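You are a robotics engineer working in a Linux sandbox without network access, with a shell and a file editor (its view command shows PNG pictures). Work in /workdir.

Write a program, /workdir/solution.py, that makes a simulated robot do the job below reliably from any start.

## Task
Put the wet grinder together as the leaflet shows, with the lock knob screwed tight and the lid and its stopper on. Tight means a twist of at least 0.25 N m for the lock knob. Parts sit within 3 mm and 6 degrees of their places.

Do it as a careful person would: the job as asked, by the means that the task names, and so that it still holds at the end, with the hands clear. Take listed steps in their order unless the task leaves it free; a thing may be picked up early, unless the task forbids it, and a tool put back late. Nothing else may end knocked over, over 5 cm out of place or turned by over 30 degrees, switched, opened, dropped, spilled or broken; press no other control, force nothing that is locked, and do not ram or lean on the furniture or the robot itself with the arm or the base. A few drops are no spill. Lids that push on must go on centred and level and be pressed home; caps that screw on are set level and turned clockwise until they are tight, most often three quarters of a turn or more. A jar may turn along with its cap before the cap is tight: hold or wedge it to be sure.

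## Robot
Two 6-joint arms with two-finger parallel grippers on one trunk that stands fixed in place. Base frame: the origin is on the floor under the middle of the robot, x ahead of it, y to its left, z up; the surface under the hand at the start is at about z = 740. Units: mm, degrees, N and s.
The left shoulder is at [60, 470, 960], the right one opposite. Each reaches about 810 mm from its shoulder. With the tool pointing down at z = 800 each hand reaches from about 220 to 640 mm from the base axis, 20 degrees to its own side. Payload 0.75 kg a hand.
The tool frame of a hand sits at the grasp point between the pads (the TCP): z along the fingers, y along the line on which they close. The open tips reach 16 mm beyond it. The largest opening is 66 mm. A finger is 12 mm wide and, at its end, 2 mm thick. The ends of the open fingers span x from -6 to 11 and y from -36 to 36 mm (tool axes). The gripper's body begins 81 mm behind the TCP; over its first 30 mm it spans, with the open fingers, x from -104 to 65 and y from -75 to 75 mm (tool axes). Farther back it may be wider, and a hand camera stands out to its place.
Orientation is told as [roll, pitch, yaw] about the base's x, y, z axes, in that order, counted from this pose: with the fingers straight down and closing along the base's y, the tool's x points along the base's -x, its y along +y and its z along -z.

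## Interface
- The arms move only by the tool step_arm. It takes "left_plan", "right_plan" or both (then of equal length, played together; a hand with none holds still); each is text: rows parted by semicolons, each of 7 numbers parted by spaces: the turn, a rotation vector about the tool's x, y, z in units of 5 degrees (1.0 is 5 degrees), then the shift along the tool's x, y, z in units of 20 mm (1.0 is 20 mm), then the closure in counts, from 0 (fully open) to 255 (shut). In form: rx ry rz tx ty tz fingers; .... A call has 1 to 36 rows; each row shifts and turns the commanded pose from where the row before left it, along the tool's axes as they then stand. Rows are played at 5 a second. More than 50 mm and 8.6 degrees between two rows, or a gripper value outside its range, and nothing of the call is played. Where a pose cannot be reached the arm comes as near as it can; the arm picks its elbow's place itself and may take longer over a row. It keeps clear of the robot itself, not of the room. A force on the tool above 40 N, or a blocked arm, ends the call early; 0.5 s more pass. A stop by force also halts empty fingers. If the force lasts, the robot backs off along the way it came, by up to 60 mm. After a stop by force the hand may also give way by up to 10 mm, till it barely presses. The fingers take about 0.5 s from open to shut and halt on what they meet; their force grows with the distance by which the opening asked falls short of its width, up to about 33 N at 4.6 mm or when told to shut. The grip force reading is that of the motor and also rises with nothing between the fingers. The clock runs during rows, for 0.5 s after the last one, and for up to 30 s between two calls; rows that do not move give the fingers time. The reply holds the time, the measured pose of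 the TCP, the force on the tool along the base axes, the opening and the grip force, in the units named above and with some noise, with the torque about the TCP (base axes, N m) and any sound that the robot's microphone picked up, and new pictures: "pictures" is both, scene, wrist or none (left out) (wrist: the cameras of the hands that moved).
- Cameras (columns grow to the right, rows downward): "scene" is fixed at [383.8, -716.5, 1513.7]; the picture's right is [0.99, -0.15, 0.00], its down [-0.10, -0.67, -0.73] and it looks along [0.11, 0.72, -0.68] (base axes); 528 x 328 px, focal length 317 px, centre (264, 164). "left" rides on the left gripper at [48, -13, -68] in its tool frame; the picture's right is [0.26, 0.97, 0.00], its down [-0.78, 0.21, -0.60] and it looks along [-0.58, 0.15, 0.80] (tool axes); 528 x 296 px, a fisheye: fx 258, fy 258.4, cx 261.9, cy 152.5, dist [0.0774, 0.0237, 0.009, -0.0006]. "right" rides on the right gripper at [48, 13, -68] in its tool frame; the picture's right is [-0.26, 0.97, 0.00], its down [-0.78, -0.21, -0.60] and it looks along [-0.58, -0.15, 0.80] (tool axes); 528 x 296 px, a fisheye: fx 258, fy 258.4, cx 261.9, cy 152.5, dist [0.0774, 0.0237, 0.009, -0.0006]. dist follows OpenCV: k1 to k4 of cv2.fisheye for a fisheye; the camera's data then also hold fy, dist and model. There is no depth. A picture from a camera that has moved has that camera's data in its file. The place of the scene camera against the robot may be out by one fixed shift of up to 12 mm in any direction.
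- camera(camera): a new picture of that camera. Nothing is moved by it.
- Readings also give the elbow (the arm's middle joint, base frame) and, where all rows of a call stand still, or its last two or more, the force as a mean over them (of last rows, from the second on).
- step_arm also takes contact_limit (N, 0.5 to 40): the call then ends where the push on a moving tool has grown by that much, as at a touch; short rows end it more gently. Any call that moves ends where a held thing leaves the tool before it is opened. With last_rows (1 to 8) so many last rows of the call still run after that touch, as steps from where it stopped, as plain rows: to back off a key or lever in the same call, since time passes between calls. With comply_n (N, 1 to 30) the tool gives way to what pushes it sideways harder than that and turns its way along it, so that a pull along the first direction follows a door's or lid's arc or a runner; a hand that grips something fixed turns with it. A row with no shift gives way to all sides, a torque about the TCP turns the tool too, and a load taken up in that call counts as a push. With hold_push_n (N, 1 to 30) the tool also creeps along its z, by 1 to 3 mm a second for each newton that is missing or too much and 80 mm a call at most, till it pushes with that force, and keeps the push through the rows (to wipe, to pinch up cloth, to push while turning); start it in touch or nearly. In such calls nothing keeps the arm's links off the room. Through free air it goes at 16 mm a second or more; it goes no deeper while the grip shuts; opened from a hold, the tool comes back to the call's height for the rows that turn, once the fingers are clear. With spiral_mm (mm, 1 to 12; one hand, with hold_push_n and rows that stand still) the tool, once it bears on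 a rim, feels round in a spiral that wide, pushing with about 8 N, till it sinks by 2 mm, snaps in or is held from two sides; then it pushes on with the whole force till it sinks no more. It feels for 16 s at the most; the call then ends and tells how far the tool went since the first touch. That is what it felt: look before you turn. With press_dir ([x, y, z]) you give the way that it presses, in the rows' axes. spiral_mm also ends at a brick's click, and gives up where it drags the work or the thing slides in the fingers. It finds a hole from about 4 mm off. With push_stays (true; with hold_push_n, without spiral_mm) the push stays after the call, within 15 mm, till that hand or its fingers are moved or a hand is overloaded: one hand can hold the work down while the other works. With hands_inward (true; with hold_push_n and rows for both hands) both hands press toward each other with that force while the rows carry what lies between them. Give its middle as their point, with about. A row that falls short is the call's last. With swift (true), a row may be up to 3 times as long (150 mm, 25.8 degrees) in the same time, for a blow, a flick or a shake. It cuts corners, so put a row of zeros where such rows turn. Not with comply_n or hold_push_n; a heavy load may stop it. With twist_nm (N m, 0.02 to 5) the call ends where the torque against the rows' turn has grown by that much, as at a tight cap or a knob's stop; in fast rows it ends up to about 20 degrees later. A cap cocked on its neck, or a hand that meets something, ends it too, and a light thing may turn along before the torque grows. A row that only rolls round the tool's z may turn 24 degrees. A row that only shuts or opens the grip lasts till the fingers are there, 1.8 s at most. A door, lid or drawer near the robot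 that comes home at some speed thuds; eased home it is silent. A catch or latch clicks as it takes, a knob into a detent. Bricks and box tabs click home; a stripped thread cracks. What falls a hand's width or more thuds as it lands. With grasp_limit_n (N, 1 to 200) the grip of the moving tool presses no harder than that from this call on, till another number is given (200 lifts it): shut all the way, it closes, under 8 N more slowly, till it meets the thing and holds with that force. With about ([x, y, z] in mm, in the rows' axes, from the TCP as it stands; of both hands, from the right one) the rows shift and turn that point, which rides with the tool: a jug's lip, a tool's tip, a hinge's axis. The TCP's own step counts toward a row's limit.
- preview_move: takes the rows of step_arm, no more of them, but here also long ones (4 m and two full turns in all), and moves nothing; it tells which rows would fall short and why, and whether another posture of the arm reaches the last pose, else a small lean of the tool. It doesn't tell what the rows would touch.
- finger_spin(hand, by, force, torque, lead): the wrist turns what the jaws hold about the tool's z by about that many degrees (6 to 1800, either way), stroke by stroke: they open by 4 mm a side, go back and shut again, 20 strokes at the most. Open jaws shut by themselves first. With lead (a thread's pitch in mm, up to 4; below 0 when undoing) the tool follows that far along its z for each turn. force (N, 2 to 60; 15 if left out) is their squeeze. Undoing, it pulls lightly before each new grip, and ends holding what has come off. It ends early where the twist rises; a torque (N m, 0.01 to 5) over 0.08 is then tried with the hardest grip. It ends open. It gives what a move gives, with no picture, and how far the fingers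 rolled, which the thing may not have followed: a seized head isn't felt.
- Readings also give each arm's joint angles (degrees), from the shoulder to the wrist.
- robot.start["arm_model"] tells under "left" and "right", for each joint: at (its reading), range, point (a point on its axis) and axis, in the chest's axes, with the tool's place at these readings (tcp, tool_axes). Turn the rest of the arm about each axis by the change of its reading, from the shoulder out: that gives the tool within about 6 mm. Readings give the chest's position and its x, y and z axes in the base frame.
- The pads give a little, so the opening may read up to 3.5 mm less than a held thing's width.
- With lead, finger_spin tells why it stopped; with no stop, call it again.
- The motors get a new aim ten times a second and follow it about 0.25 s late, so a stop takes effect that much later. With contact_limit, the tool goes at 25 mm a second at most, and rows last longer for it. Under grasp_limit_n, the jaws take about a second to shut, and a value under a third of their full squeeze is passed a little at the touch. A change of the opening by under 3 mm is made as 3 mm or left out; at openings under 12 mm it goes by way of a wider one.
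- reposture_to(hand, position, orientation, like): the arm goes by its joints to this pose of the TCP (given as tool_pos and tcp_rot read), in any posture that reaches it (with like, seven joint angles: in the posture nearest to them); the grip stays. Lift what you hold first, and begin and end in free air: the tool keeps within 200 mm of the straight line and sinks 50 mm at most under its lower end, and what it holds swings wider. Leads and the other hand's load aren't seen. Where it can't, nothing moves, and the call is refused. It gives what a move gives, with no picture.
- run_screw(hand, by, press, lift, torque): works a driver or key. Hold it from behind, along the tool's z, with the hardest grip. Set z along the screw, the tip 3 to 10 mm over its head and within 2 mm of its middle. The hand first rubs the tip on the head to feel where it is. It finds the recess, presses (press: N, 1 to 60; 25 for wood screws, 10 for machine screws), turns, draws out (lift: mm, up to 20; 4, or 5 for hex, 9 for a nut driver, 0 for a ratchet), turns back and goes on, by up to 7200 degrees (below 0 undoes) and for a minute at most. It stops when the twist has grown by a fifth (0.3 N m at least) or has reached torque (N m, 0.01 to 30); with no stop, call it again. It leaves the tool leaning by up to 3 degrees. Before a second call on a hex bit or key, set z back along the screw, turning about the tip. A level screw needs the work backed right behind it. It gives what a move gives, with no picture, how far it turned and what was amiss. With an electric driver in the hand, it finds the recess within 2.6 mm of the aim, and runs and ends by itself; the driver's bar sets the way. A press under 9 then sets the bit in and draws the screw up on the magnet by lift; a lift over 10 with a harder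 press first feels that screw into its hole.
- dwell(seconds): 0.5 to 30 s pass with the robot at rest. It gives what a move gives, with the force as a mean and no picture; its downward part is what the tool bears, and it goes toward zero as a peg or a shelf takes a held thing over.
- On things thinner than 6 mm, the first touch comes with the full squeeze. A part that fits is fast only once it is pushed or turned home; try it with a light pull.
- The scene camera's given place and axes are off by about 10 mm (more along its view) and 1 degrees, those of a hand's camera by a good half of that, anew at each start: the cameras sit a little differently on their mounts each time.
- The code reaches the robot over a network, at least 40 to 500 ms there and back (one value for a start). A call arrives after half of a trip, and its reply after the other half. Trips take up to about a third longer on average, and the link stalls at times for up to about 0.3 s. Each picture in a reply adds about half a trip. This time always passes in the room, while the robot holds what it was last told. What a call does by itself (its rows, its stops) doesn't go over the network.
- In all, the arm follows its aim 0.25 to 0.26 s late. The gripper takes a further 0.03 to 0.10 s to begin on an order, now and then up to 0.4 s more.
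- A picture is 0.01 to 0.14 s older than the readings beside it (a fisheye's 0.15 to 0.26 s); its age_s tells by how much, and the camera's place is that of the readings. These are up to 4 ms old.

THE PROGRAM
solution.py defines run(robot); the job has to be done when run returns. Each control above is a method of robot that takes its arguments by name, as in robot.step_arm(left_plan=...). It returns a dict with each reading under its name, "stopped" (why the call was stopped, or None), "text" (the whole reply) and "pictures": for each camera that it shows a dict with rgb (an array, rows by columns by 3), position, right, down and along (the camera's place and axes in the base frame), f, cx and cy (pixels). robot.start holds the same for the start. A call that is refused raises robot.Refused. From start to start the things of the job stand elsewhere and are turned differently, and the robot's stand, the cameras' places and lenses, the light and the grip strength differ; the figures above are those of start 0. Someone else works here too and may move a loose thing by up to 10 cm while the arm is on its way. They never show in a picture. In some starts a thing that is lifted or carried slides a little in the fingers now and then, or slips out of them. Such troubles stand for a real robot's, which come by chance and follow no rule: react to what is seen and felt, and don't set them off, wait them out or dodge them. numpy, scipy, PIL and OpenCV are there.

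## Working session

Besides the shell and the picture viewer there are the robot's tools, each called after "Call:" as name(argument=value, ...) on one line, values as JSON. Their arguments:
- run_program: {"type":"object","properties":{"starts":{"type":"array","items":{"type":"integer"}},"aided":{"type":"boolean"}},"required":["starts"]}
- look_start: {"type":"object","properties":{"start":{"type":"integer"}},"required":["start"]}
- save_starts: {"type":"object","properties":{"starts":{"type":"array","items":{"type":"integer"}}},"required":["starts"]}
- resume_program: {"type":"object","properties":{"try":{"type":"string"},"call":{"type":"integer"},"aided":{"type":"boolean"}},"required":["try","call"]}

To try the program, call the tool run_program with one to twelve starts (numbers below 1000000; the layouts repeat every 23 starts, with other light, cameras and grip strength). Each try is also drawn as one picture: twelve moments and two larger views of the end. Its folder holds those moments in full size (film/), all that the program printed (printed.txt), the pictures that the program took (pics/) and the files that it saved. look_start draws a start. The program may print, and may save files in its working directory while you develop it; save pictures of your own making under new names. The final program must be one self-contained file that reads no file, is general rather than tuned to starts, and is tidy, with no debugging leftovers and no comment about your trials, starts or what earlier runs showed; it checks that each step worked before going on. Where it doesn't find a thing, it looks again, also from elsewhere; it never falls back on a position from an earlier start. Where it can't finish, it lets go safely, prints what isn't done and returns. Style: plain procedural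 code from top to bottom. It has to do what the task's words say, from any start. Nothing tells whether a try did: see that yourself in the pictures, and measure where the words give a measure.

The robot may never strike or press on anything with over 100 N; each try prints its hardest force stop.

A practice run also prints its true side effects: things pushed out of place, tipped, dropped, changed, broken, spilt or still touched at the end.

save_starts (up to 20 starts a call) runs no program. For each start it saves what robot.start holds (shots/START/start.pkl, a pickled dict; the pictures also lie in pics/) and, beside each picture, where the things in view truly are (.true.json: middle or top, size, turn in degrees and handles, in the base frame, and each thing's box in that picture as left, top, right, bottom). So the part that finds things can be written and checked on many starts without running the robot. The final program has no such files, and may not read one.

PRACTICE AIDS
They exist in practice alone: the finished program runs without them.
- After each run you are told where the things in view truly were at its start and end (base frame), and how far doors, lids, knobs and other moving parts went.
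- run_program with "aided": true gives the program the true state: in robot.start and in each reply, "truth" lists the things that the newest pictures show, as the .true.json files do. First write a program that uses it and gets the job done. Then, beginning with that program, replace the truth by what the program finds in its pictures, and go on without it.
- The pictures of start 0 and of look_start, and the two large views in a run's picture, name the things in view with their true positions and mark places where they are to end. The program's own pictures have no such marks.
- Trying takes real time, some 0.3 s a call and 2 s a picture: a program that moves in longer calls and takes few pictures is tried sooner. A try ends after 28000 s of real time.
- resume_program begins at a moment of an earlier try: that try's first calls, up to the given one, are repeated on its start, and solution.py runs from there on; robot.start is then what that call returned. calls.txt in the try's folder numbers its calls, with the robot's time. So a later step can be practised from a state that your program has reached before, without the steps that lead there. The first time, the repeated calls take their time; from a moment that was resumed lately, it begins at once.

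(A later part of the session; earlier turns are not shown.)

Call:
run_program(starts=[334,335,336,337,338,339,340,341,342,343,344,345])

```text
start 334: the program ran to its end; ended at 1584 s after 1125 calls; force stops 0; side effects: none; picture: runs/046_start334/film.png
truly, at the start (base frame, mm): grinder base middle [486.0, 53.0, 875.0], turned -86.0 degrees; grinder drum middle [381.0, 407.0, 795.0], turned 103.0 degrees; roller holder middle [643.0, -137.0, 776.0], turned -117.0 degrees; stone roller middle [419.0, -137.0, 782.0], turned -90.0 degrees; batter wiper middle [390.0, -368.0, 785.0], turned -90.0 degrees; stone roller middle [419.0, -242.0, 782.0], turned -90.0 degrees; batter wiper middle [450.0, -368.0, 785.0], turned -90.0 degrees; pressure plate middle [628.0, -243.0, 755.0], turned -36.0 degrees; buffer ring middle [552.0, -310.0, 754.0], turned -147.0 degrees; grinder lid middle [678.0, 459.0, 791.0], turned -81.0 degrees; lid stopper middle [533.0, -166.0, 763.0], turned -57.0 degrees; lock knob middle [577.0, -407.0, 760.0], turned 23.0 degrees; draining board middle [490.0, -260.0, 751.0], turned -90.0 degrees; draining board middle [507.0, 378.0, 744.0], turned -88.0 degrees
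truly, at the end (base frame, mm): grinder base middle [416.0, 115.0, 875.0], turned -89.0 degrees; grinder drum middle [417.0, 114.0, 925.0], turned 43.0 degrees; roller holder middle [418.0, 114.0, 938.0], turned -89.0 degrees; stone roller middle [417.0, 165.0, 927.0], turned 93.0 degrees; batter wiper middle [360.0, 112.0, 931.0], turned -179.0 degrees; stone roller middle [417.0, 63.0, 928.0], turned -92.0 degrees; batter wiper middle [475.0, 115.0, 931.0], turned 1.0 degrees; pressure plate middle [417.0, 115.0, 977.0], turned 116.0 degrees; buffer ring middle [417.0, 115.0, 991.0], turned 166.0 degrees; grinder lid middle [417.0, 113.0, 1010.0], turned -130.0 degrees; lid stopper middle [417.0, 114.0, 1059.0], turned 14.0 degrees; lock knob middle [418.0, 115.0, 1009.0], turned -51.0 degrees; draining board middle [507.0, 378.0, 744.0], turned -88.0 degrees; draining board middle [490.0, -260.0, 751.0], turned -90.0 degrees; lunch carrier leaflet middle [-40.0, 691.0, 1113.0], turned 0.0 degrees
The drum is on.
The holder is on.
The roller 1 is on.
The roller 2 is on.
The wiper 1 is on.
The wiper 2 is on.
The plate is on.
The ring is on.
The knob is on.
The lid is on.
The stopper is on.

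start 335: the program ran to its end; ended at 1846 s after 1125 calls; force stops 0; side effects: none; picture: runs/046_start335/film.png
truly, at the start (base frame, mm): grinder base middle [472.0, 78.0, 875.0], turned -84.0 degrees; grinder drum middle [371.0, 356.0, 795.0], turned 82.0 degrees; roller holder middle [632.0, -243.0, 777.0], turned -173.0 degrees; stone roller middle [414.0, -131.0, 782.0], turned -92.0 degrees; batter wiper middle [379.0, -361.0, 785.0], turned -92.0 degrees; stone roller middle [411.0, -236.0, 782.0], turned -92.0 degrees; batter wiper middle [439.0, -363.0, 785.0], turned -92.0 degrees; pressure plate middle [693.0, -135.0, 748.0], turned 101.0 degrees; buffer ring middle [505.0, -93.0, 754.0], turned -41.0 degrees; grinder lid middle [698.0, 485.0, 791.0], turned -24.0 degrees; lid stopper middle [519.0, -286.0, 763.0], turned -46.0 degrees; lock knob middle [500.0, -393.0, 760.0], turned 0.0 degrees; draining board middle [482.0, -257.0, 751.0], turned -92.0 degrees
truly, at the end (base frame, mm): grinder base middle [428.0, 123.0, 875.0], turned -83.0 degrees; grinder drum middle [430.0, 123.0, 925.0], turned -7.0 degrees; roller holder middle [430.0, 124.0, 938.0], turned -83.0 degrees; stone roller middle [424.0, 176.0, 928.0], turned 97.0 degrees; batter wiper middle [373.0, 115.0, 931.0], turned -172.0 degrees; stone roller middle [436.0, 73.0, 928.0], turned -85.0 degrees; batter wiper middle [488.0, 131.0, 931.0], turned 7.0 degrees; pressure plate middle [430.0, 123.0, 977.0], turned -122.0 degrees; grinder lid middle [431.0, 123.0, 1010.0], turned -66.0 degrees; lid stopper middle [431.0, 123.0, 1059.0], turned -70.0 degrees; lock knob middle [430.0, 123.0, 1009.0], turned -44.0 degrees; draining board middle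 [524.0, 395.0, 744.0], turned -88.0 degrees; draining board middle [482.0, -256.0, 751.0], turned -92.0 degrees; lunch carrier leaflet middle [-40.0, 691.0, 1113.0], turned 0.0 degrees
The drum is on.
The holder is on.
The roller 1 is on.
The roller 2 is on.
The wiper 1 is on.
The wiper 2 is on.
Trouble: the plate is not where it was.
The plate is on.
The ring is on.
The knob is on.
The lid is on.
The stopper is on.

start 336: the program ran to its end; ended at 1617 s after 1080 calls; force stops 0; side effects: none; picture: runs/046_start336/film.png
truly, at the start (base frame, mm): grinder base middle [480.0, 130.0, 875.0], turned -2.0 degrees; grinder drum middle [385.0, 459.0, 795.0], turned -2.0 degrees; roller holder middle [572.0, -167.0, 779.0], turned -96.0 degrees; stone roller middle [417.0, -146.0, 782.0], turned -96.0 degrees; batter wiper middle [363.0, -373.0, 785.0], turned -96.0 degrees; stone roller middle [405.0, -251.0, 782.0], turned -96.0 degrees; batter wiper middle [422.0, -379.0, 785.0], turned -96.0 degrees; pressure plate middle [631.0, -246.0, 753.0], turned -117.0 degrees; buffer ring middle [755.0, -336.0, 746.0], turned -51.0 degrees; grinder lid middle [631.0, 497.0, 792.0], turned 83.0 degrees; lid stopper middle [506.0, -306.0, 763.0], turned -64.0 degrees; lock knob middle [713.0, -393.0, 752.0], turned -172.0 degrees; draining board middle [474.0, -277.0, 751.0], turned -96.0 degrees; draining board middle [508.0, 429.0, 744.0], turned -97.0 degrees
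truly, at the end (base frame, mm): grinder base middle [445.0, 153.0, 875.0], turned -7.0 degrees; grinder drum middle [446.0, 155.0, 925.0], turned -29.0 degrees; roller holder middle [445.0, 156.0, 938.0], turned -6.0 degrees; stone roller middle [495.0, 151.0, 927.0], turned -5.0 degrees; batter wiper middle [437.0, 99.0, 931.0], turned -97.0 degrees; stone roller middle [394.0, 161.0, 927.0], turned 176.0 degrees; batter wiper middle [451.0, 213.0, 931.0], turned 83.0 degrees; pressure plate middle [445.0, 155.0, 977.0], turned -83.0 degrees; grinder lid middle [447.0, 155.0, 1010.0], turned 36.0 degrees; lid stopper middle [448.0, 155.0, 1059.0], turned -112.0 degrees; lock knob middle [445.0, 155.0, 1009.0], turned -65.0 degrees; draining board middle [508.0, 429.0, 744.0], turned -97.0 degrees; draining board middle [474.0, -277.0, 751.0], turned -96.0 degrees; lunch carrier leaflet middle [-40.0, 691.0, 1113.0], turned 0.0 degrees
The drum is on.
The holder is on.
The roller 1 is on.
The roller 2 is on.
The wiper 1 is on.
The wiper 2 is on.
The plate is on.
The ring is on.
The knob is on.
The lid is on.
The stopper is on.

start 337: the program ran to its end; ended at 1743 s after 1144 calls; force stops 0; side effects: none; picture: runs/046_start337/film.png
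truly, at the start (base frame, mm): grinder base middle [514.0, 138.0, 875.0], turned -70.0 degrees; grinder drum middle [368.0, 517.0, 795.0], turned -84.0 degrees; roller holder middle [598.0, -107.0, 779.0], turned 19.0 degrees; stone roller middle [419.0, -87.0, 782.0], turned -90.0 degrees; batter wiper middle [390.0, -318.0, 785.0], turned -90.0 degrees; stone roller middle [419.0, -192.0, 782.0], turned -90.0 degrees; batter wiper middle [450.0, -318.0, 785.0], turned -90.0 degrees; grinder lid middle [646.0, 468.0, 792.0], turned 91.0 degrees; lid stopper middle [502.0, -219.0, 763.0], turned -85.0 degrees
truly, at the end (base frame, mm): grinder base middle [454.0, 177.0, 875.0], turned -83.0 degrees; grinder drum middle [455.0, 177.0, 925.0], turned -80.0 degrees; roller holder middle [456.0, 176.0, 938.0], turned -82.0 degrees; stone roller middle [447.0, 228.0, 928.0], turned 99.0 degrees; batter wiper middle [399.0, 170.0, 931.0], turned -174.0 degrees; stone roller middle [462.0, 126.0, 928.0], turned -83.0 degrees; batter wiper middle [513.0, 184.0, 931.0], turned 7.0 degrees; pressure plate middle [455.0, 177.0, 977.0], turned 109.0 degrees; grinder lid middle [456.0, 178.0, 1010.0], turned 67.0 degrees; lid stopper middle [458.0, 177.0, 1059.0], turned -43.0 degrees; lock knob middle [456.0, 177.0, 1009.0], turned 117.0 degrees; draining board middle [524.0, 466.0, 744.0], turned -89.0 degrees; draining board middle [490.0, -210.0, 751.0], turned -90.0 degrees
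The drum is on.
The holder is on.
The roller 1 is on.
The roller 2 is on.
The wiper 1 is on.
The wiper 2 is on.
The plate is on.
Trouble: the ring is not where it was.
The ring is on.
The knob is on.
The lid is on.
The stopper is on.

start 338: the program ran to its end; ended at 1595 s after 1166 calls; force stops 0; side effects: none; picture: runs/046_start338/film.png
truly, at the start (base frame, mm): grinder base middle [497.0, 77.0, 875.0], turned -4.0 degrees; grinder drum middle [371.0, 433.0, 795.0], turned 3.0 degrees; roller holder middle [592.0, -134.0, 779.0], turned -56.0 degrees; stone roller middle [419.0, -137.0, 782.0], turned -90.0 degrees; batter wiper middle [390.0, -368.0, 785.0], turned -90.0 degrees; stone roller middle [419.0, -242.0, 782.0], turned -90.0 degrees; batter wiper middle [450.0, -368.0, 785.0], turned -90.0 degrees; pressure plate middle [648.0, -232.0, 753.0], turned -11.0 degrees; buffer ring middle [731.0, -365.0, 746.0], turned 110.0 degrees; grinder lid middle [632.0, 353.0, 792.0], turned 90.0 degrees; lid stopper middle [535.0, -257.0, 763.0], turned -169.0 degrees; lock knob middle [573.0, -367.0, 760.0], turned -91.0 degrees; draining board middle [490.0, -260.0, 751.0], turned -90.0 degrees; draining board middle [510.0, 354.0, 744.0], turned -90.0 degrees
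truly, at the end (base frame, mm): grinder base middle [402.0, 97.0, 875.0], turned -5.0 degrees; grinder drum middle [402.0, 98.0, 925.0], turned 28.0 degrees; roller holder middle [401.0, 99.0, 938.0], turned -4.0 degrees; stone roller middle [452.0, 95.0, 928.0], turned -4.0 degrees; batter wiper middle [406.0, 156.0, 931.0], turned 86.0 degrees; stone roller middle [349.0, 102.0, 928.0], turned 176.0 degrees; batter wiper middle [396.0, 41.0, 931.0], turned -95.0 degrees; pressure plate middle [402.0, 98.0, 977.0], turned 104.0 degrees; grinder lid middle [403.0, 99.0, 1010.0], turned 86.0 degrees; lid stopper middle [404.0, 100.0, 1059.0], turned -136.0 degrees; lock knob middle [402.0, 99.0, 1009.0], turned -125.0 degrees; draining board middle [510.0, 354.0, 744.0], turned -90.0 degrees; draining board middle [489.0, -260.0, 751.0], turned -90.0 degrees; lunch carrier leaflet middle [-40.0, 691.0, 1113.0], turned 0.0 degrees
The drum is on.
The holder is on.
The roller 1 is on.
The roller 2 is on.
The wiper 1 is on.
The wiper 2 is on.
The plate is on.
The ring is on.
The knob is on.
The lid is on.
The stopper is on.

start 339: the program ran to its end; ended at 1564 s after 1068 calls; force stops 0; side effects: none; picture: runs/046_start339/film.png
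truly, at the start (base frame, mm): grinder base middle [534.0, 142.0, 875.0], turned -101.0 degrees; grinder drum middle [392.0, 438.0, 795.0], turned 93.0 degrees; roller holder middle [611.0, -111.0, 779.0], turned 2.0 degrees; stone roller middle [419.0, -87.0, 782.0], turned -90.0 degrees; batter wiper middle [390.0, -318.0, 785.0], turned -90.0 degrees; stone roller middle [419.0, -192.0, 782.0], turned -90.0 degrees; batter wiper middle [450.0, -318.0, 785.0], turned -90.0 degrees; pressure plate middle [599.0, -193.0, 756.0], turned -175.0 degrees; buffer ring middle [713.0, -233.0, 746.0], turned 38.0 degrees; grinder lid middle [634.0, 452.0, 792.0], turned 93.0 degrees; lid stopper middle [501.0, -183.0, 763.0], turned 121.0 degrees; lock knob middle [516.0, -357.0, 760.0], turned 152.0 degrees; draining board middle [490.0, -210.0, 751.0], turned -90.0 degrees
truly, at the end (base frame, mm): grinder base middle [471.0, 173.0, 875.0], turned -103.0 degrees; grinder drum middle [474.0, 172.0, 925.0], turned -6.0 degrees; roller holder middle [473.0, 172.0, 938.0], turned 77.0 degrees; stone roller middle [484.0, 221.0, 927.0], turned 78.0 degrees; batter wiper middle [417.0, 184.0, 931.0], turned 168.0 degrees; stone roller middle [461.0, 121.0, 928.0], turned -101.0 degrees; batter wiper middle [530.0, 158.0, 931.0], turned -13.0 degrees; pressure plate middle [473.0, 173.0, 977.0], turned -137.0 degrees; buffer ring middle [474.0, 172.0, 991.0], turned 112.0 degrees; grinder lid middle [474.0, 172.0, 1010.0], turned 51.0 degrees; lid stopper middle [475.0, 173.0, 1059.0], turned -161.0 degrees; lock knob middle [473.0, 172.0, 1009.0], turned -121.0 degrees; draining board middle [512.0, 445.0, 744.0], turned -87.0 degrees; draining board middle [490.0,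 -210.0, 751.0], turned -90.0 degrees
The drum is on.
The holder is on.
The roller 1 is on.
The roller 2 is on.
The wiper 1 is on.
The wiper 2 is on.
The plate is on.
The ring is on.
The knob is on.
The lid is on.
The stopper is on.

start 340: the program ran to its end; ended at 1732 s after 1115 calls; force stops 0; side effects: none; picture: runs/046_start340/film.png
truly, at the start (base frame, mm): grinder base middle [496.0, 92.0, 875.0], turned -93.0 degrees; grinder drum middle [386.0, 393.0, 795.0], turned 171.0 degrees; roller holder middle [575.0, -140.0, 779.0], turned -90.0 degrees; stone roller middle [419.0, -137.0, 782.0], turned -90.0 degrees; batter wiper middle [390.0, -368.0, 785.0], turned -90.0 degrees; stone roller middle [419.0, -242.0, 782.0], turned -90.0 degrees; batter wiper middle [450.0, -368.0, 785.0], turned -90.0 degrees; pressure plate middle [694.0, -161.0, 748.0], turned -176.0 degrees; buffer ring middle [591.0, -274.0, 754.0], turned 106.0 degrees; grinder lid middle [646.0, 450.0, 792.0], turned 175.0 degrees; lid stopper middle [530.0, -346.0, 763.0], turned -84.0 degrees; lock knob middle [606.0, -373.0, 760.0], turned -76.0 degrees; draining board middle [515.0, 381.0, 744.0], turned -87.0 degrees; draining board middle [490.0, -260.0, 751.0], turned -90.0 degrees
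truly, at the end (base frame, mm): grinder base middle [424.0, 113.0, 875.0], turned -97.0 degrees; grinder drum middle [427.0, 112.0, 925.0], turned 72.0 degrees; roller holder middle [426.0, 112.0, 938.0], turned -98.0 degrees; stone roller middle [433.0, 164.0, 927.0], turned 81.0 degrees; batter wiper middle [369.0, 120.0, 931.0], turned 173.0 degrees; stone roller middle [420.0, 60.0, 927.0], turned -98.0 degrees; pressure plate middle [426.0, 112.0, 977.0], turned -14.0 degrees; grinder lid middle [426.0, 112.0, 1010.0], turned 119.0 degrees; lid stopper middle [426.0, 112.0, 1059.0], turned -20.0 degrees; lock knob middle [426.0, 113.0, 1009.0], turned -119.0 degrees; draining board middle [515.0, 381.0, 744.0], turned -87.0 degrees; draining board middle [490.0, -260.0, 751.0], turned -90.0 degrees; lunch carrier leaflet middle [-40.0, 691.0, 1113.0], turned 0.0 degrees
The drum is on.
The holder is on.
The roller 1 is on.
The roller 2 is on.
The wiper 1 is on.
The wiper 2 is on.
The plate is on.
The ring is on.
The knob is on.
The lid is on.
The stopper is on.

start 341: the program ran to its end; ended at 2893 s after 1746 calls; force stops 2, the hardest at 57 N; side effects: none; picture: runs/046_start341/film.png
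truly, at the start (base frame, mm): grinder base middle [494.0, 112.0, 875.0], turned -89.0 degrees; grinder drum middle [375.0, 420.0, 795.0], turned 114.0 degrees; roller holder middle [680.0, -144.0, 771.0], turned 70.0 degrees; stone roller middle [419.0, -137.0, 782.0], turned -90.0 degrees; batter wiper middle [390.0, -368.0, 785.0], turned -90.0 degrees; stone roller middle [419.0, -242.0, 782.0], turned -90.0 degrees; batter wiper middle [450.0, -368.0, 785.0], turned -90.0 degrees; pressure plate middle [575.0, -240.0, 756.0], turned 90.0 degrees; buffer ring middle [713.0, -270.0, 746.0], turned 163.0 degrees; grinder lid middle [644.0, 421.0, 792.0], turned 89.0 degrees; lid stopper middle [496.0, -164.0, 763.0], turned 65.0 degrees; lock knob middle [540.0, -390.0, 760.0], turned 40.0 degrees; draining board middle [490.0, -260.0, 751.0], turned -90.0 degrees
truly, at the end (base frame, mm): grinder base middle [435.0, 149.0, 875.0], turned -95.0 degrees; grinder drum middle [437.0, 149.0, 926.0], turned 110.0 degrees; roller holder middle [437.0, 149.0, 938.0], turned 85.0 degrees; stone roller middle [441.0, 200.0, 927.0], turned 86.0 degrees; batter wiper middle [380.0, 154.0, 931.0], turned 176.0 degrees; stone roller middle [434.0, 97.0, 928.0], turned -92.0 degrees; batter wiper middle [495.0, 143.0, 931.0], turned -5.0 degrees; pressure plate middle [436.0, 149.0, 977.0], turned 157.0 degrees; buffer ring middle [437.0, 148.0, 991.0], turned -132.0 degrees; grinder lid middle [644.0, 421.0, 792.0], turned 89.0 degrees; lid stopper middle [496.0, -164.0, 763.0], turned 65.0 degrees; lock knob middle [516.0, 187.0, 913.0], turned -68.0 degrees; draining board middle [522.0, 423.0, 744.0], turned -91.0 degrees; draining board middle [490.0, -260.0, 751.0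], turned -90.0 degrees; lunch carrier leaflet middle [-40.0, 691.0, 1113.0], turned 0.0 degrees
The drum is on.
The holder is on.
The roller 1 is on.
The roller 2 is on.
The wiper 1 is on.
The wiper 2 is on.
The plate is on.
The ring is on.
Trouble: the knob slipped out of the left hand.
Trouble: the knob does not go into its place.
Trouble: the knob does not go into its place.
Trouble: the left arm was stopped on its way.
Trouble: the left arm was stopped on its way.
Trouble: the left hand did not get hold of the knob.
Trouble: the left hand did not get hold of the knob.
Trouble: the left hand did not get hold of the knob.
Trouble: the left hand did not get hold of the knob.
Trouble: the left hand did not get hold of the knob.
Not done: knob, lid, stopper.

start 342: the program ran to its end; ended at 1929 s after 1146 calls; force stops 0; side effects: none; picture: runs/046_start342/film.png
truly, at the start (base frame, mm): grinder base middle [521.0, 85.0, 875.0], turned -79.0 degrees; grinder drum middle [373.0, 425.0, 795.0], turned -166.0 degrees; roller holder middle [686.0, -145.0, 771.0], turned -123.0 degrees; stone roller middle [419.0, -137.0, 782.0], turned -90.0 degrees; batter wiper middle [390.0, -368.0, 785.0], turned -90.0 degrees; stone roller middle [419.0, -242.0, 782.0], turned -90.0 degrees; batter wiper middle [450.0, -368.0, 785.0], turned -90.0 degrees; pressure plate middle [575.0, -240.0, 756.0], turned 90.0 degrees; buffer ring middle [703.0, -275.0, 746.0], turned -48.0 degrees; grinder lid middle [642.0, 434.0, 792.0], turned 95.0 degrees; lid stopper middle [504.0, -339.0, 763.0], turned -160.0 degrees; lock knob middle [698.0, -382.0, 752.0], turned -1.0 degrees; draining board middle [490.0, -260.0, 751.0], turned -90.0 degrees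; draining board middle [520.0, 424.0, 744.0], turned -85.0 degrees
truly, at the end (base frame, mm): grinder base middle [401.0, 109.0, 875.0], turned -93.0 degrees; grinder drum middle [403.0, 108.0, 925.0], turned -160.0 degrees; roller holder middle [402.0, 108.0, 938.0], turned -91.0 degrees; stone roller middle [403.0, 159.0, 927.0], turned 89.0 degrees; batter wiper middle [345.0, 109.0, 931.0], turned 178.0 degrees; stone roller middle [400.0, 56.0, 928.0], turned -93.0 degrees; batter wiper middle [461.0, 105.0, 931.0], turned -2.0 degrees; pressure plate middle [402.0, 109.0, 977.0], turned -136.0 degrees; grinder lid middle [404.0, 107.0, 1010.0], turned 62.0 degrees; lid stopper middle [404.0, 107.0, 1059.0], turned -113.0 degrees; lock knob middle [403.0, 109.0, 1009.0], turned 147.0 degrees; draining board middle [520.0, 424.0, 744.0], turned -85.0 degrees; draining board middle [490.0, -260.0, 751.0], turned -90.0 degrees; lunch carrier leaflet middle [-40.0, 691.0, 1113.0], turned 0.0 degrees
The drum is on.
The holder is on.
The roller 1 is on.
The roller 2 is on.
The wiper 1 is on.
The wiper 2 is on.
The plate is on.
The ring is on.
The knob is on.
The lid is on.
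The stopper is on.

start 343: the program ran to its end; ended at 1811 s after 1141 calls; force stops 0; side effects: none; picture: runs/046_start343/film.png
truly, at the start (base frame, mm): grinder base middle [407.0, 54.0, 875.0], turned -91.0 degrees; grinder drum middle [365.0, 372.0, 795.0], turned -86.0 degrees; roller holder middle [600.0, -156.0, 771.0], turned -143.0 degrees; stone roller middle [319.0, -137.0, 782.0], turned -90.0 degrees; batter wiper middle [290.0, -368.0, 785.0], turned -90.0 degrees; stone roller middle [319.0, -242.0, 782.0], turned -90.0 degrees; batter wiper middle [350.0, -368.0, 785.0], turned -90.0 degrees; pressure plate middle [475.0, -190.0, 756.0], turned 180.0 degrees; buffer ring middle [570.0, -330.0, 746.0], turned -102.0 degrees; grinder lid middle [598.0, 352.0, 792.0], turned 3.0 degrees; lid stopper middle [405.0, -287.0, 763.0], turned 159.0 degrees; lock knob middle [433.0, -402.0, 760.0], turned 158.0 degrees; draining board middle [390.0, -260.0, 751.0], turned -90.0 degrees; draining board middle [430.0, 334.0, 744.0], turned -88.0 degrees
truly, at the end (base frame, mm): grinder base middle [377.0, 75.0, 875.0], turned -90.0 degrees; grinder drum middle [380.0, 75.0, 925.0], turned -157.0 degrees; roller holder middle [379.0, 74.0, 938.0], turned -91.0 degrees; stone roller middle [380.0, 125.0, 927.0], turned 89.0 degrees; batter wiper middle [322.0, 75.0, 931.0], turned 179.0 degrees; stone roller middle [378.0, 22.0, 927.0], turned -92.0 degrees; batter wiper middle [437.0, 74.0, 931.0], turned 0.0 degrees; pressure plate middle [379.0, 75.0, 977.0], turned 125.0 degrees; buffer ring middle [378.0, 75.0, 991.0], turned -33.0 degrees; grinder lid middle [380.0, 74.0, 1010.0], turned -27.0 degrees; lid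 stopper middle [381.0, 74.0, 1059.0], turned -174.0 degrees; lock knob middle [379.0, 75.0, 1009.0], turned 109.0 degrees; draining board middle [430.0, 334.0, 744.0], turned -88.0 degrees; draining board middle [391.0, -261.0, 751.0], turned -90.0 degrees
Trouble: the drum slipped out of the left hand.
Trouble: the drum slipped out of the left hand.
The drum is on.
The holder is on.
The roller 1 is on.
The roller 2 is on.
The wiper 1 is on.
The wiper 2 is on.
The plate is on.
The ring is on.
The knob is on.
The lid is on.
The stopper is on.

start 344: the program ran to its end; ended at 1720 s after 1104 calls; force stops 0; side effects: none; picture: runs/046_start344/film.png
truly, at the start (base frame, mm): grinder base middle [504.0, 87.0, 875.0], turned -93.0 degrees; grinder drum middle [390.0, 379.0, 795.0], turned 89.0 degrees; roller holder middle [575.0, -140.0, 779.0], turned -90.0 degrees; stone roller middle [419.0, -137.0, 782.0], turned -90.0 degrees; batter wiper middle [390.0, -368.0, 785.0], turned -90.0 degrees; stone roller middle [419.0, -242.0, 782.0], turned -90.0 degrees; batter wiper middle [450.0, -368.0, 785.0], turned -90.0 degrees; pressure plate middle [692.0, -186.0, 748.0], turned -68.0 degrees; grinder lid middle [632.0, 376.0, 792.0], turned 89.0 degrees; lid stopper middle [512.0, -316.0, 763.0], turned -162.0 degrees; lock knob middle [714.0, -366.0, 752.0], turned -105.0 degrees; draining board middle [490.0, -260.0, 751.0], turned -90.0 degrees
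truly, at the end (base frame, mm): grinder base middle [418.0, 110.0, 875.0], turned -85.0 degrees; grinder drum middle [420.0, 110.0, 925.0], turned 100.0 degrees; roller holder middle [420.0, 110.0, 938.0], turned 95.0 degrees; stone roller middle [415.0, 161.0, 928.0], turned 94.0 degrees; batter wiper middle [363.0, 104.0, 931.0], turned -174.0 degrees; stone roller middle [425.0, 58.0, 928.0], turned -85.0 degrees; batter wiper middle [478.0, 113.0, 931.0], turned 5.0 degrees; pressure plate middle [420.0, 110.0, 977.0], turned 87.0 degrees; grinder lid middle [421.0, 110.0, 1010.0], turned 61.0 degrees; lid stopper middle [421.0, 110.0, 1059.0], turned -107.0 degrees; lock knob middle [420.0, 110.0, 1009.0], turned 54.0 degrees; draining board middle [510.0, 378.0, 744.0], turned -91.0 degrees; draining board middle [490.0, -260.0, 751.0], turned -90.0 degrees; lunch carrier leaflet middle [-40.0, 691.0, 1113.0], turned 0.0 degrees
truly, parts that move: second window handle turns from 0 (shut) to 90 (open) degrees: 0 at the start, 0 to 0 on the way, 0 at the end
The drum is on.
The holder is on.
The roller 1 is on.
The roller 2 is on.
The wiper 1 is on.
The wiper 2 is on.
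The plate is on.
The ring is on.
The knob is on.
The lid is on.
Trouble: the stopper is not where it was.
The stopper is on.

start 345: the program ran to its end; ended at 1546 s after 1112 calls; force stops 0; side effects: none; picture: runs/046_start345/film.png
truly, at the start (base frame, mm): grinder base middle [500.0, 86.0, 875.0], turned -76.0 degrees; grinder drum middle [390.0, 421.0, 795.0], turned 86.0 degrees; roller holder middle [680.0, -166.0, 771.0], turned 92.0 degrees; stone roller middle [419.0, -137.0, 782.0], turned -90.0 degrees; batter wiper middle [390.0, -368.0, 785.0], turned -90.0 degrees; stone roller middle [419.0, -242.0, 782.0], turned -90.0 degrees; batter wiper middle [450.0, -368.0, 785.0], turned -90.0 degrees; pressure plate middle [576.0, -198.0, 756.0], turned 180.0 degrees; buffer ring middle [736.0, -302.0, 746.0], turned -155.0 degrees; grinder lid middle [645.0, 496.0, 792.0], turned 73.0 degrees; lid stopper middle [508.0, -305.0, 763.0], turned 90.0 degrees; lock knob middle [643.0, -360.0, 752.0], turned 77.0 degrees; draining board middle [490.0, -260.0, 751.0], turned -90.0 degrees; draining board middle [510.0, 414.0, 744.0], turned -94.0 degrees
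truly, at the end (base frame, mm): grinder base middle [444.0, 134.0, 875.0], turned -87.0 degrees; grinder drum middle [447.0, 134.0, 925.0], turned 26.0 degrees; roller holder middle [447.0, 133.0, 938.0], turned -86.0 degrees; stone roller middle [443.0, 185.0, 928.0], turned 95.0 degrees; batter wiper middle [389.0, 131.0, 931.0], turned -177.0 degrees; stone roller middle [450.0, 81.0, 928.0], turned -85.0 degrees; batter wiper middle [505.0, 137.0, 931.0], turned 3.0 degrees; pressure plate middle [445.0, 134.0, 977.0], turned -46.0 degrees; grinder lid middle [448.0, 135.0, 1010.0], turned 4.0 degrees; lid stopper middle [448.0, 135.0, 1059.0], turned 67.0 degrees; lock knob middle [446.0, 134.0, 1009.0], turned 168.0 degrees; draining board middle [510.0, 414.0, 744.0], turned -94.0 degrees; draining board middle [490.0, -260.0, 751.0], turned -90.0 degrees; lunch carrier leaflet middle [-40.0, 691.0, 1113.0], turned 0.0 degrees
The drum is on.
The holder is on.
The roller 1 is on.
The roller 2 is on.
The wiper 1 is on.
The wiper 2 is on.
The plate is on.
The ring is on.
The knob is on.
The lid is on.
The stopper is on.
```

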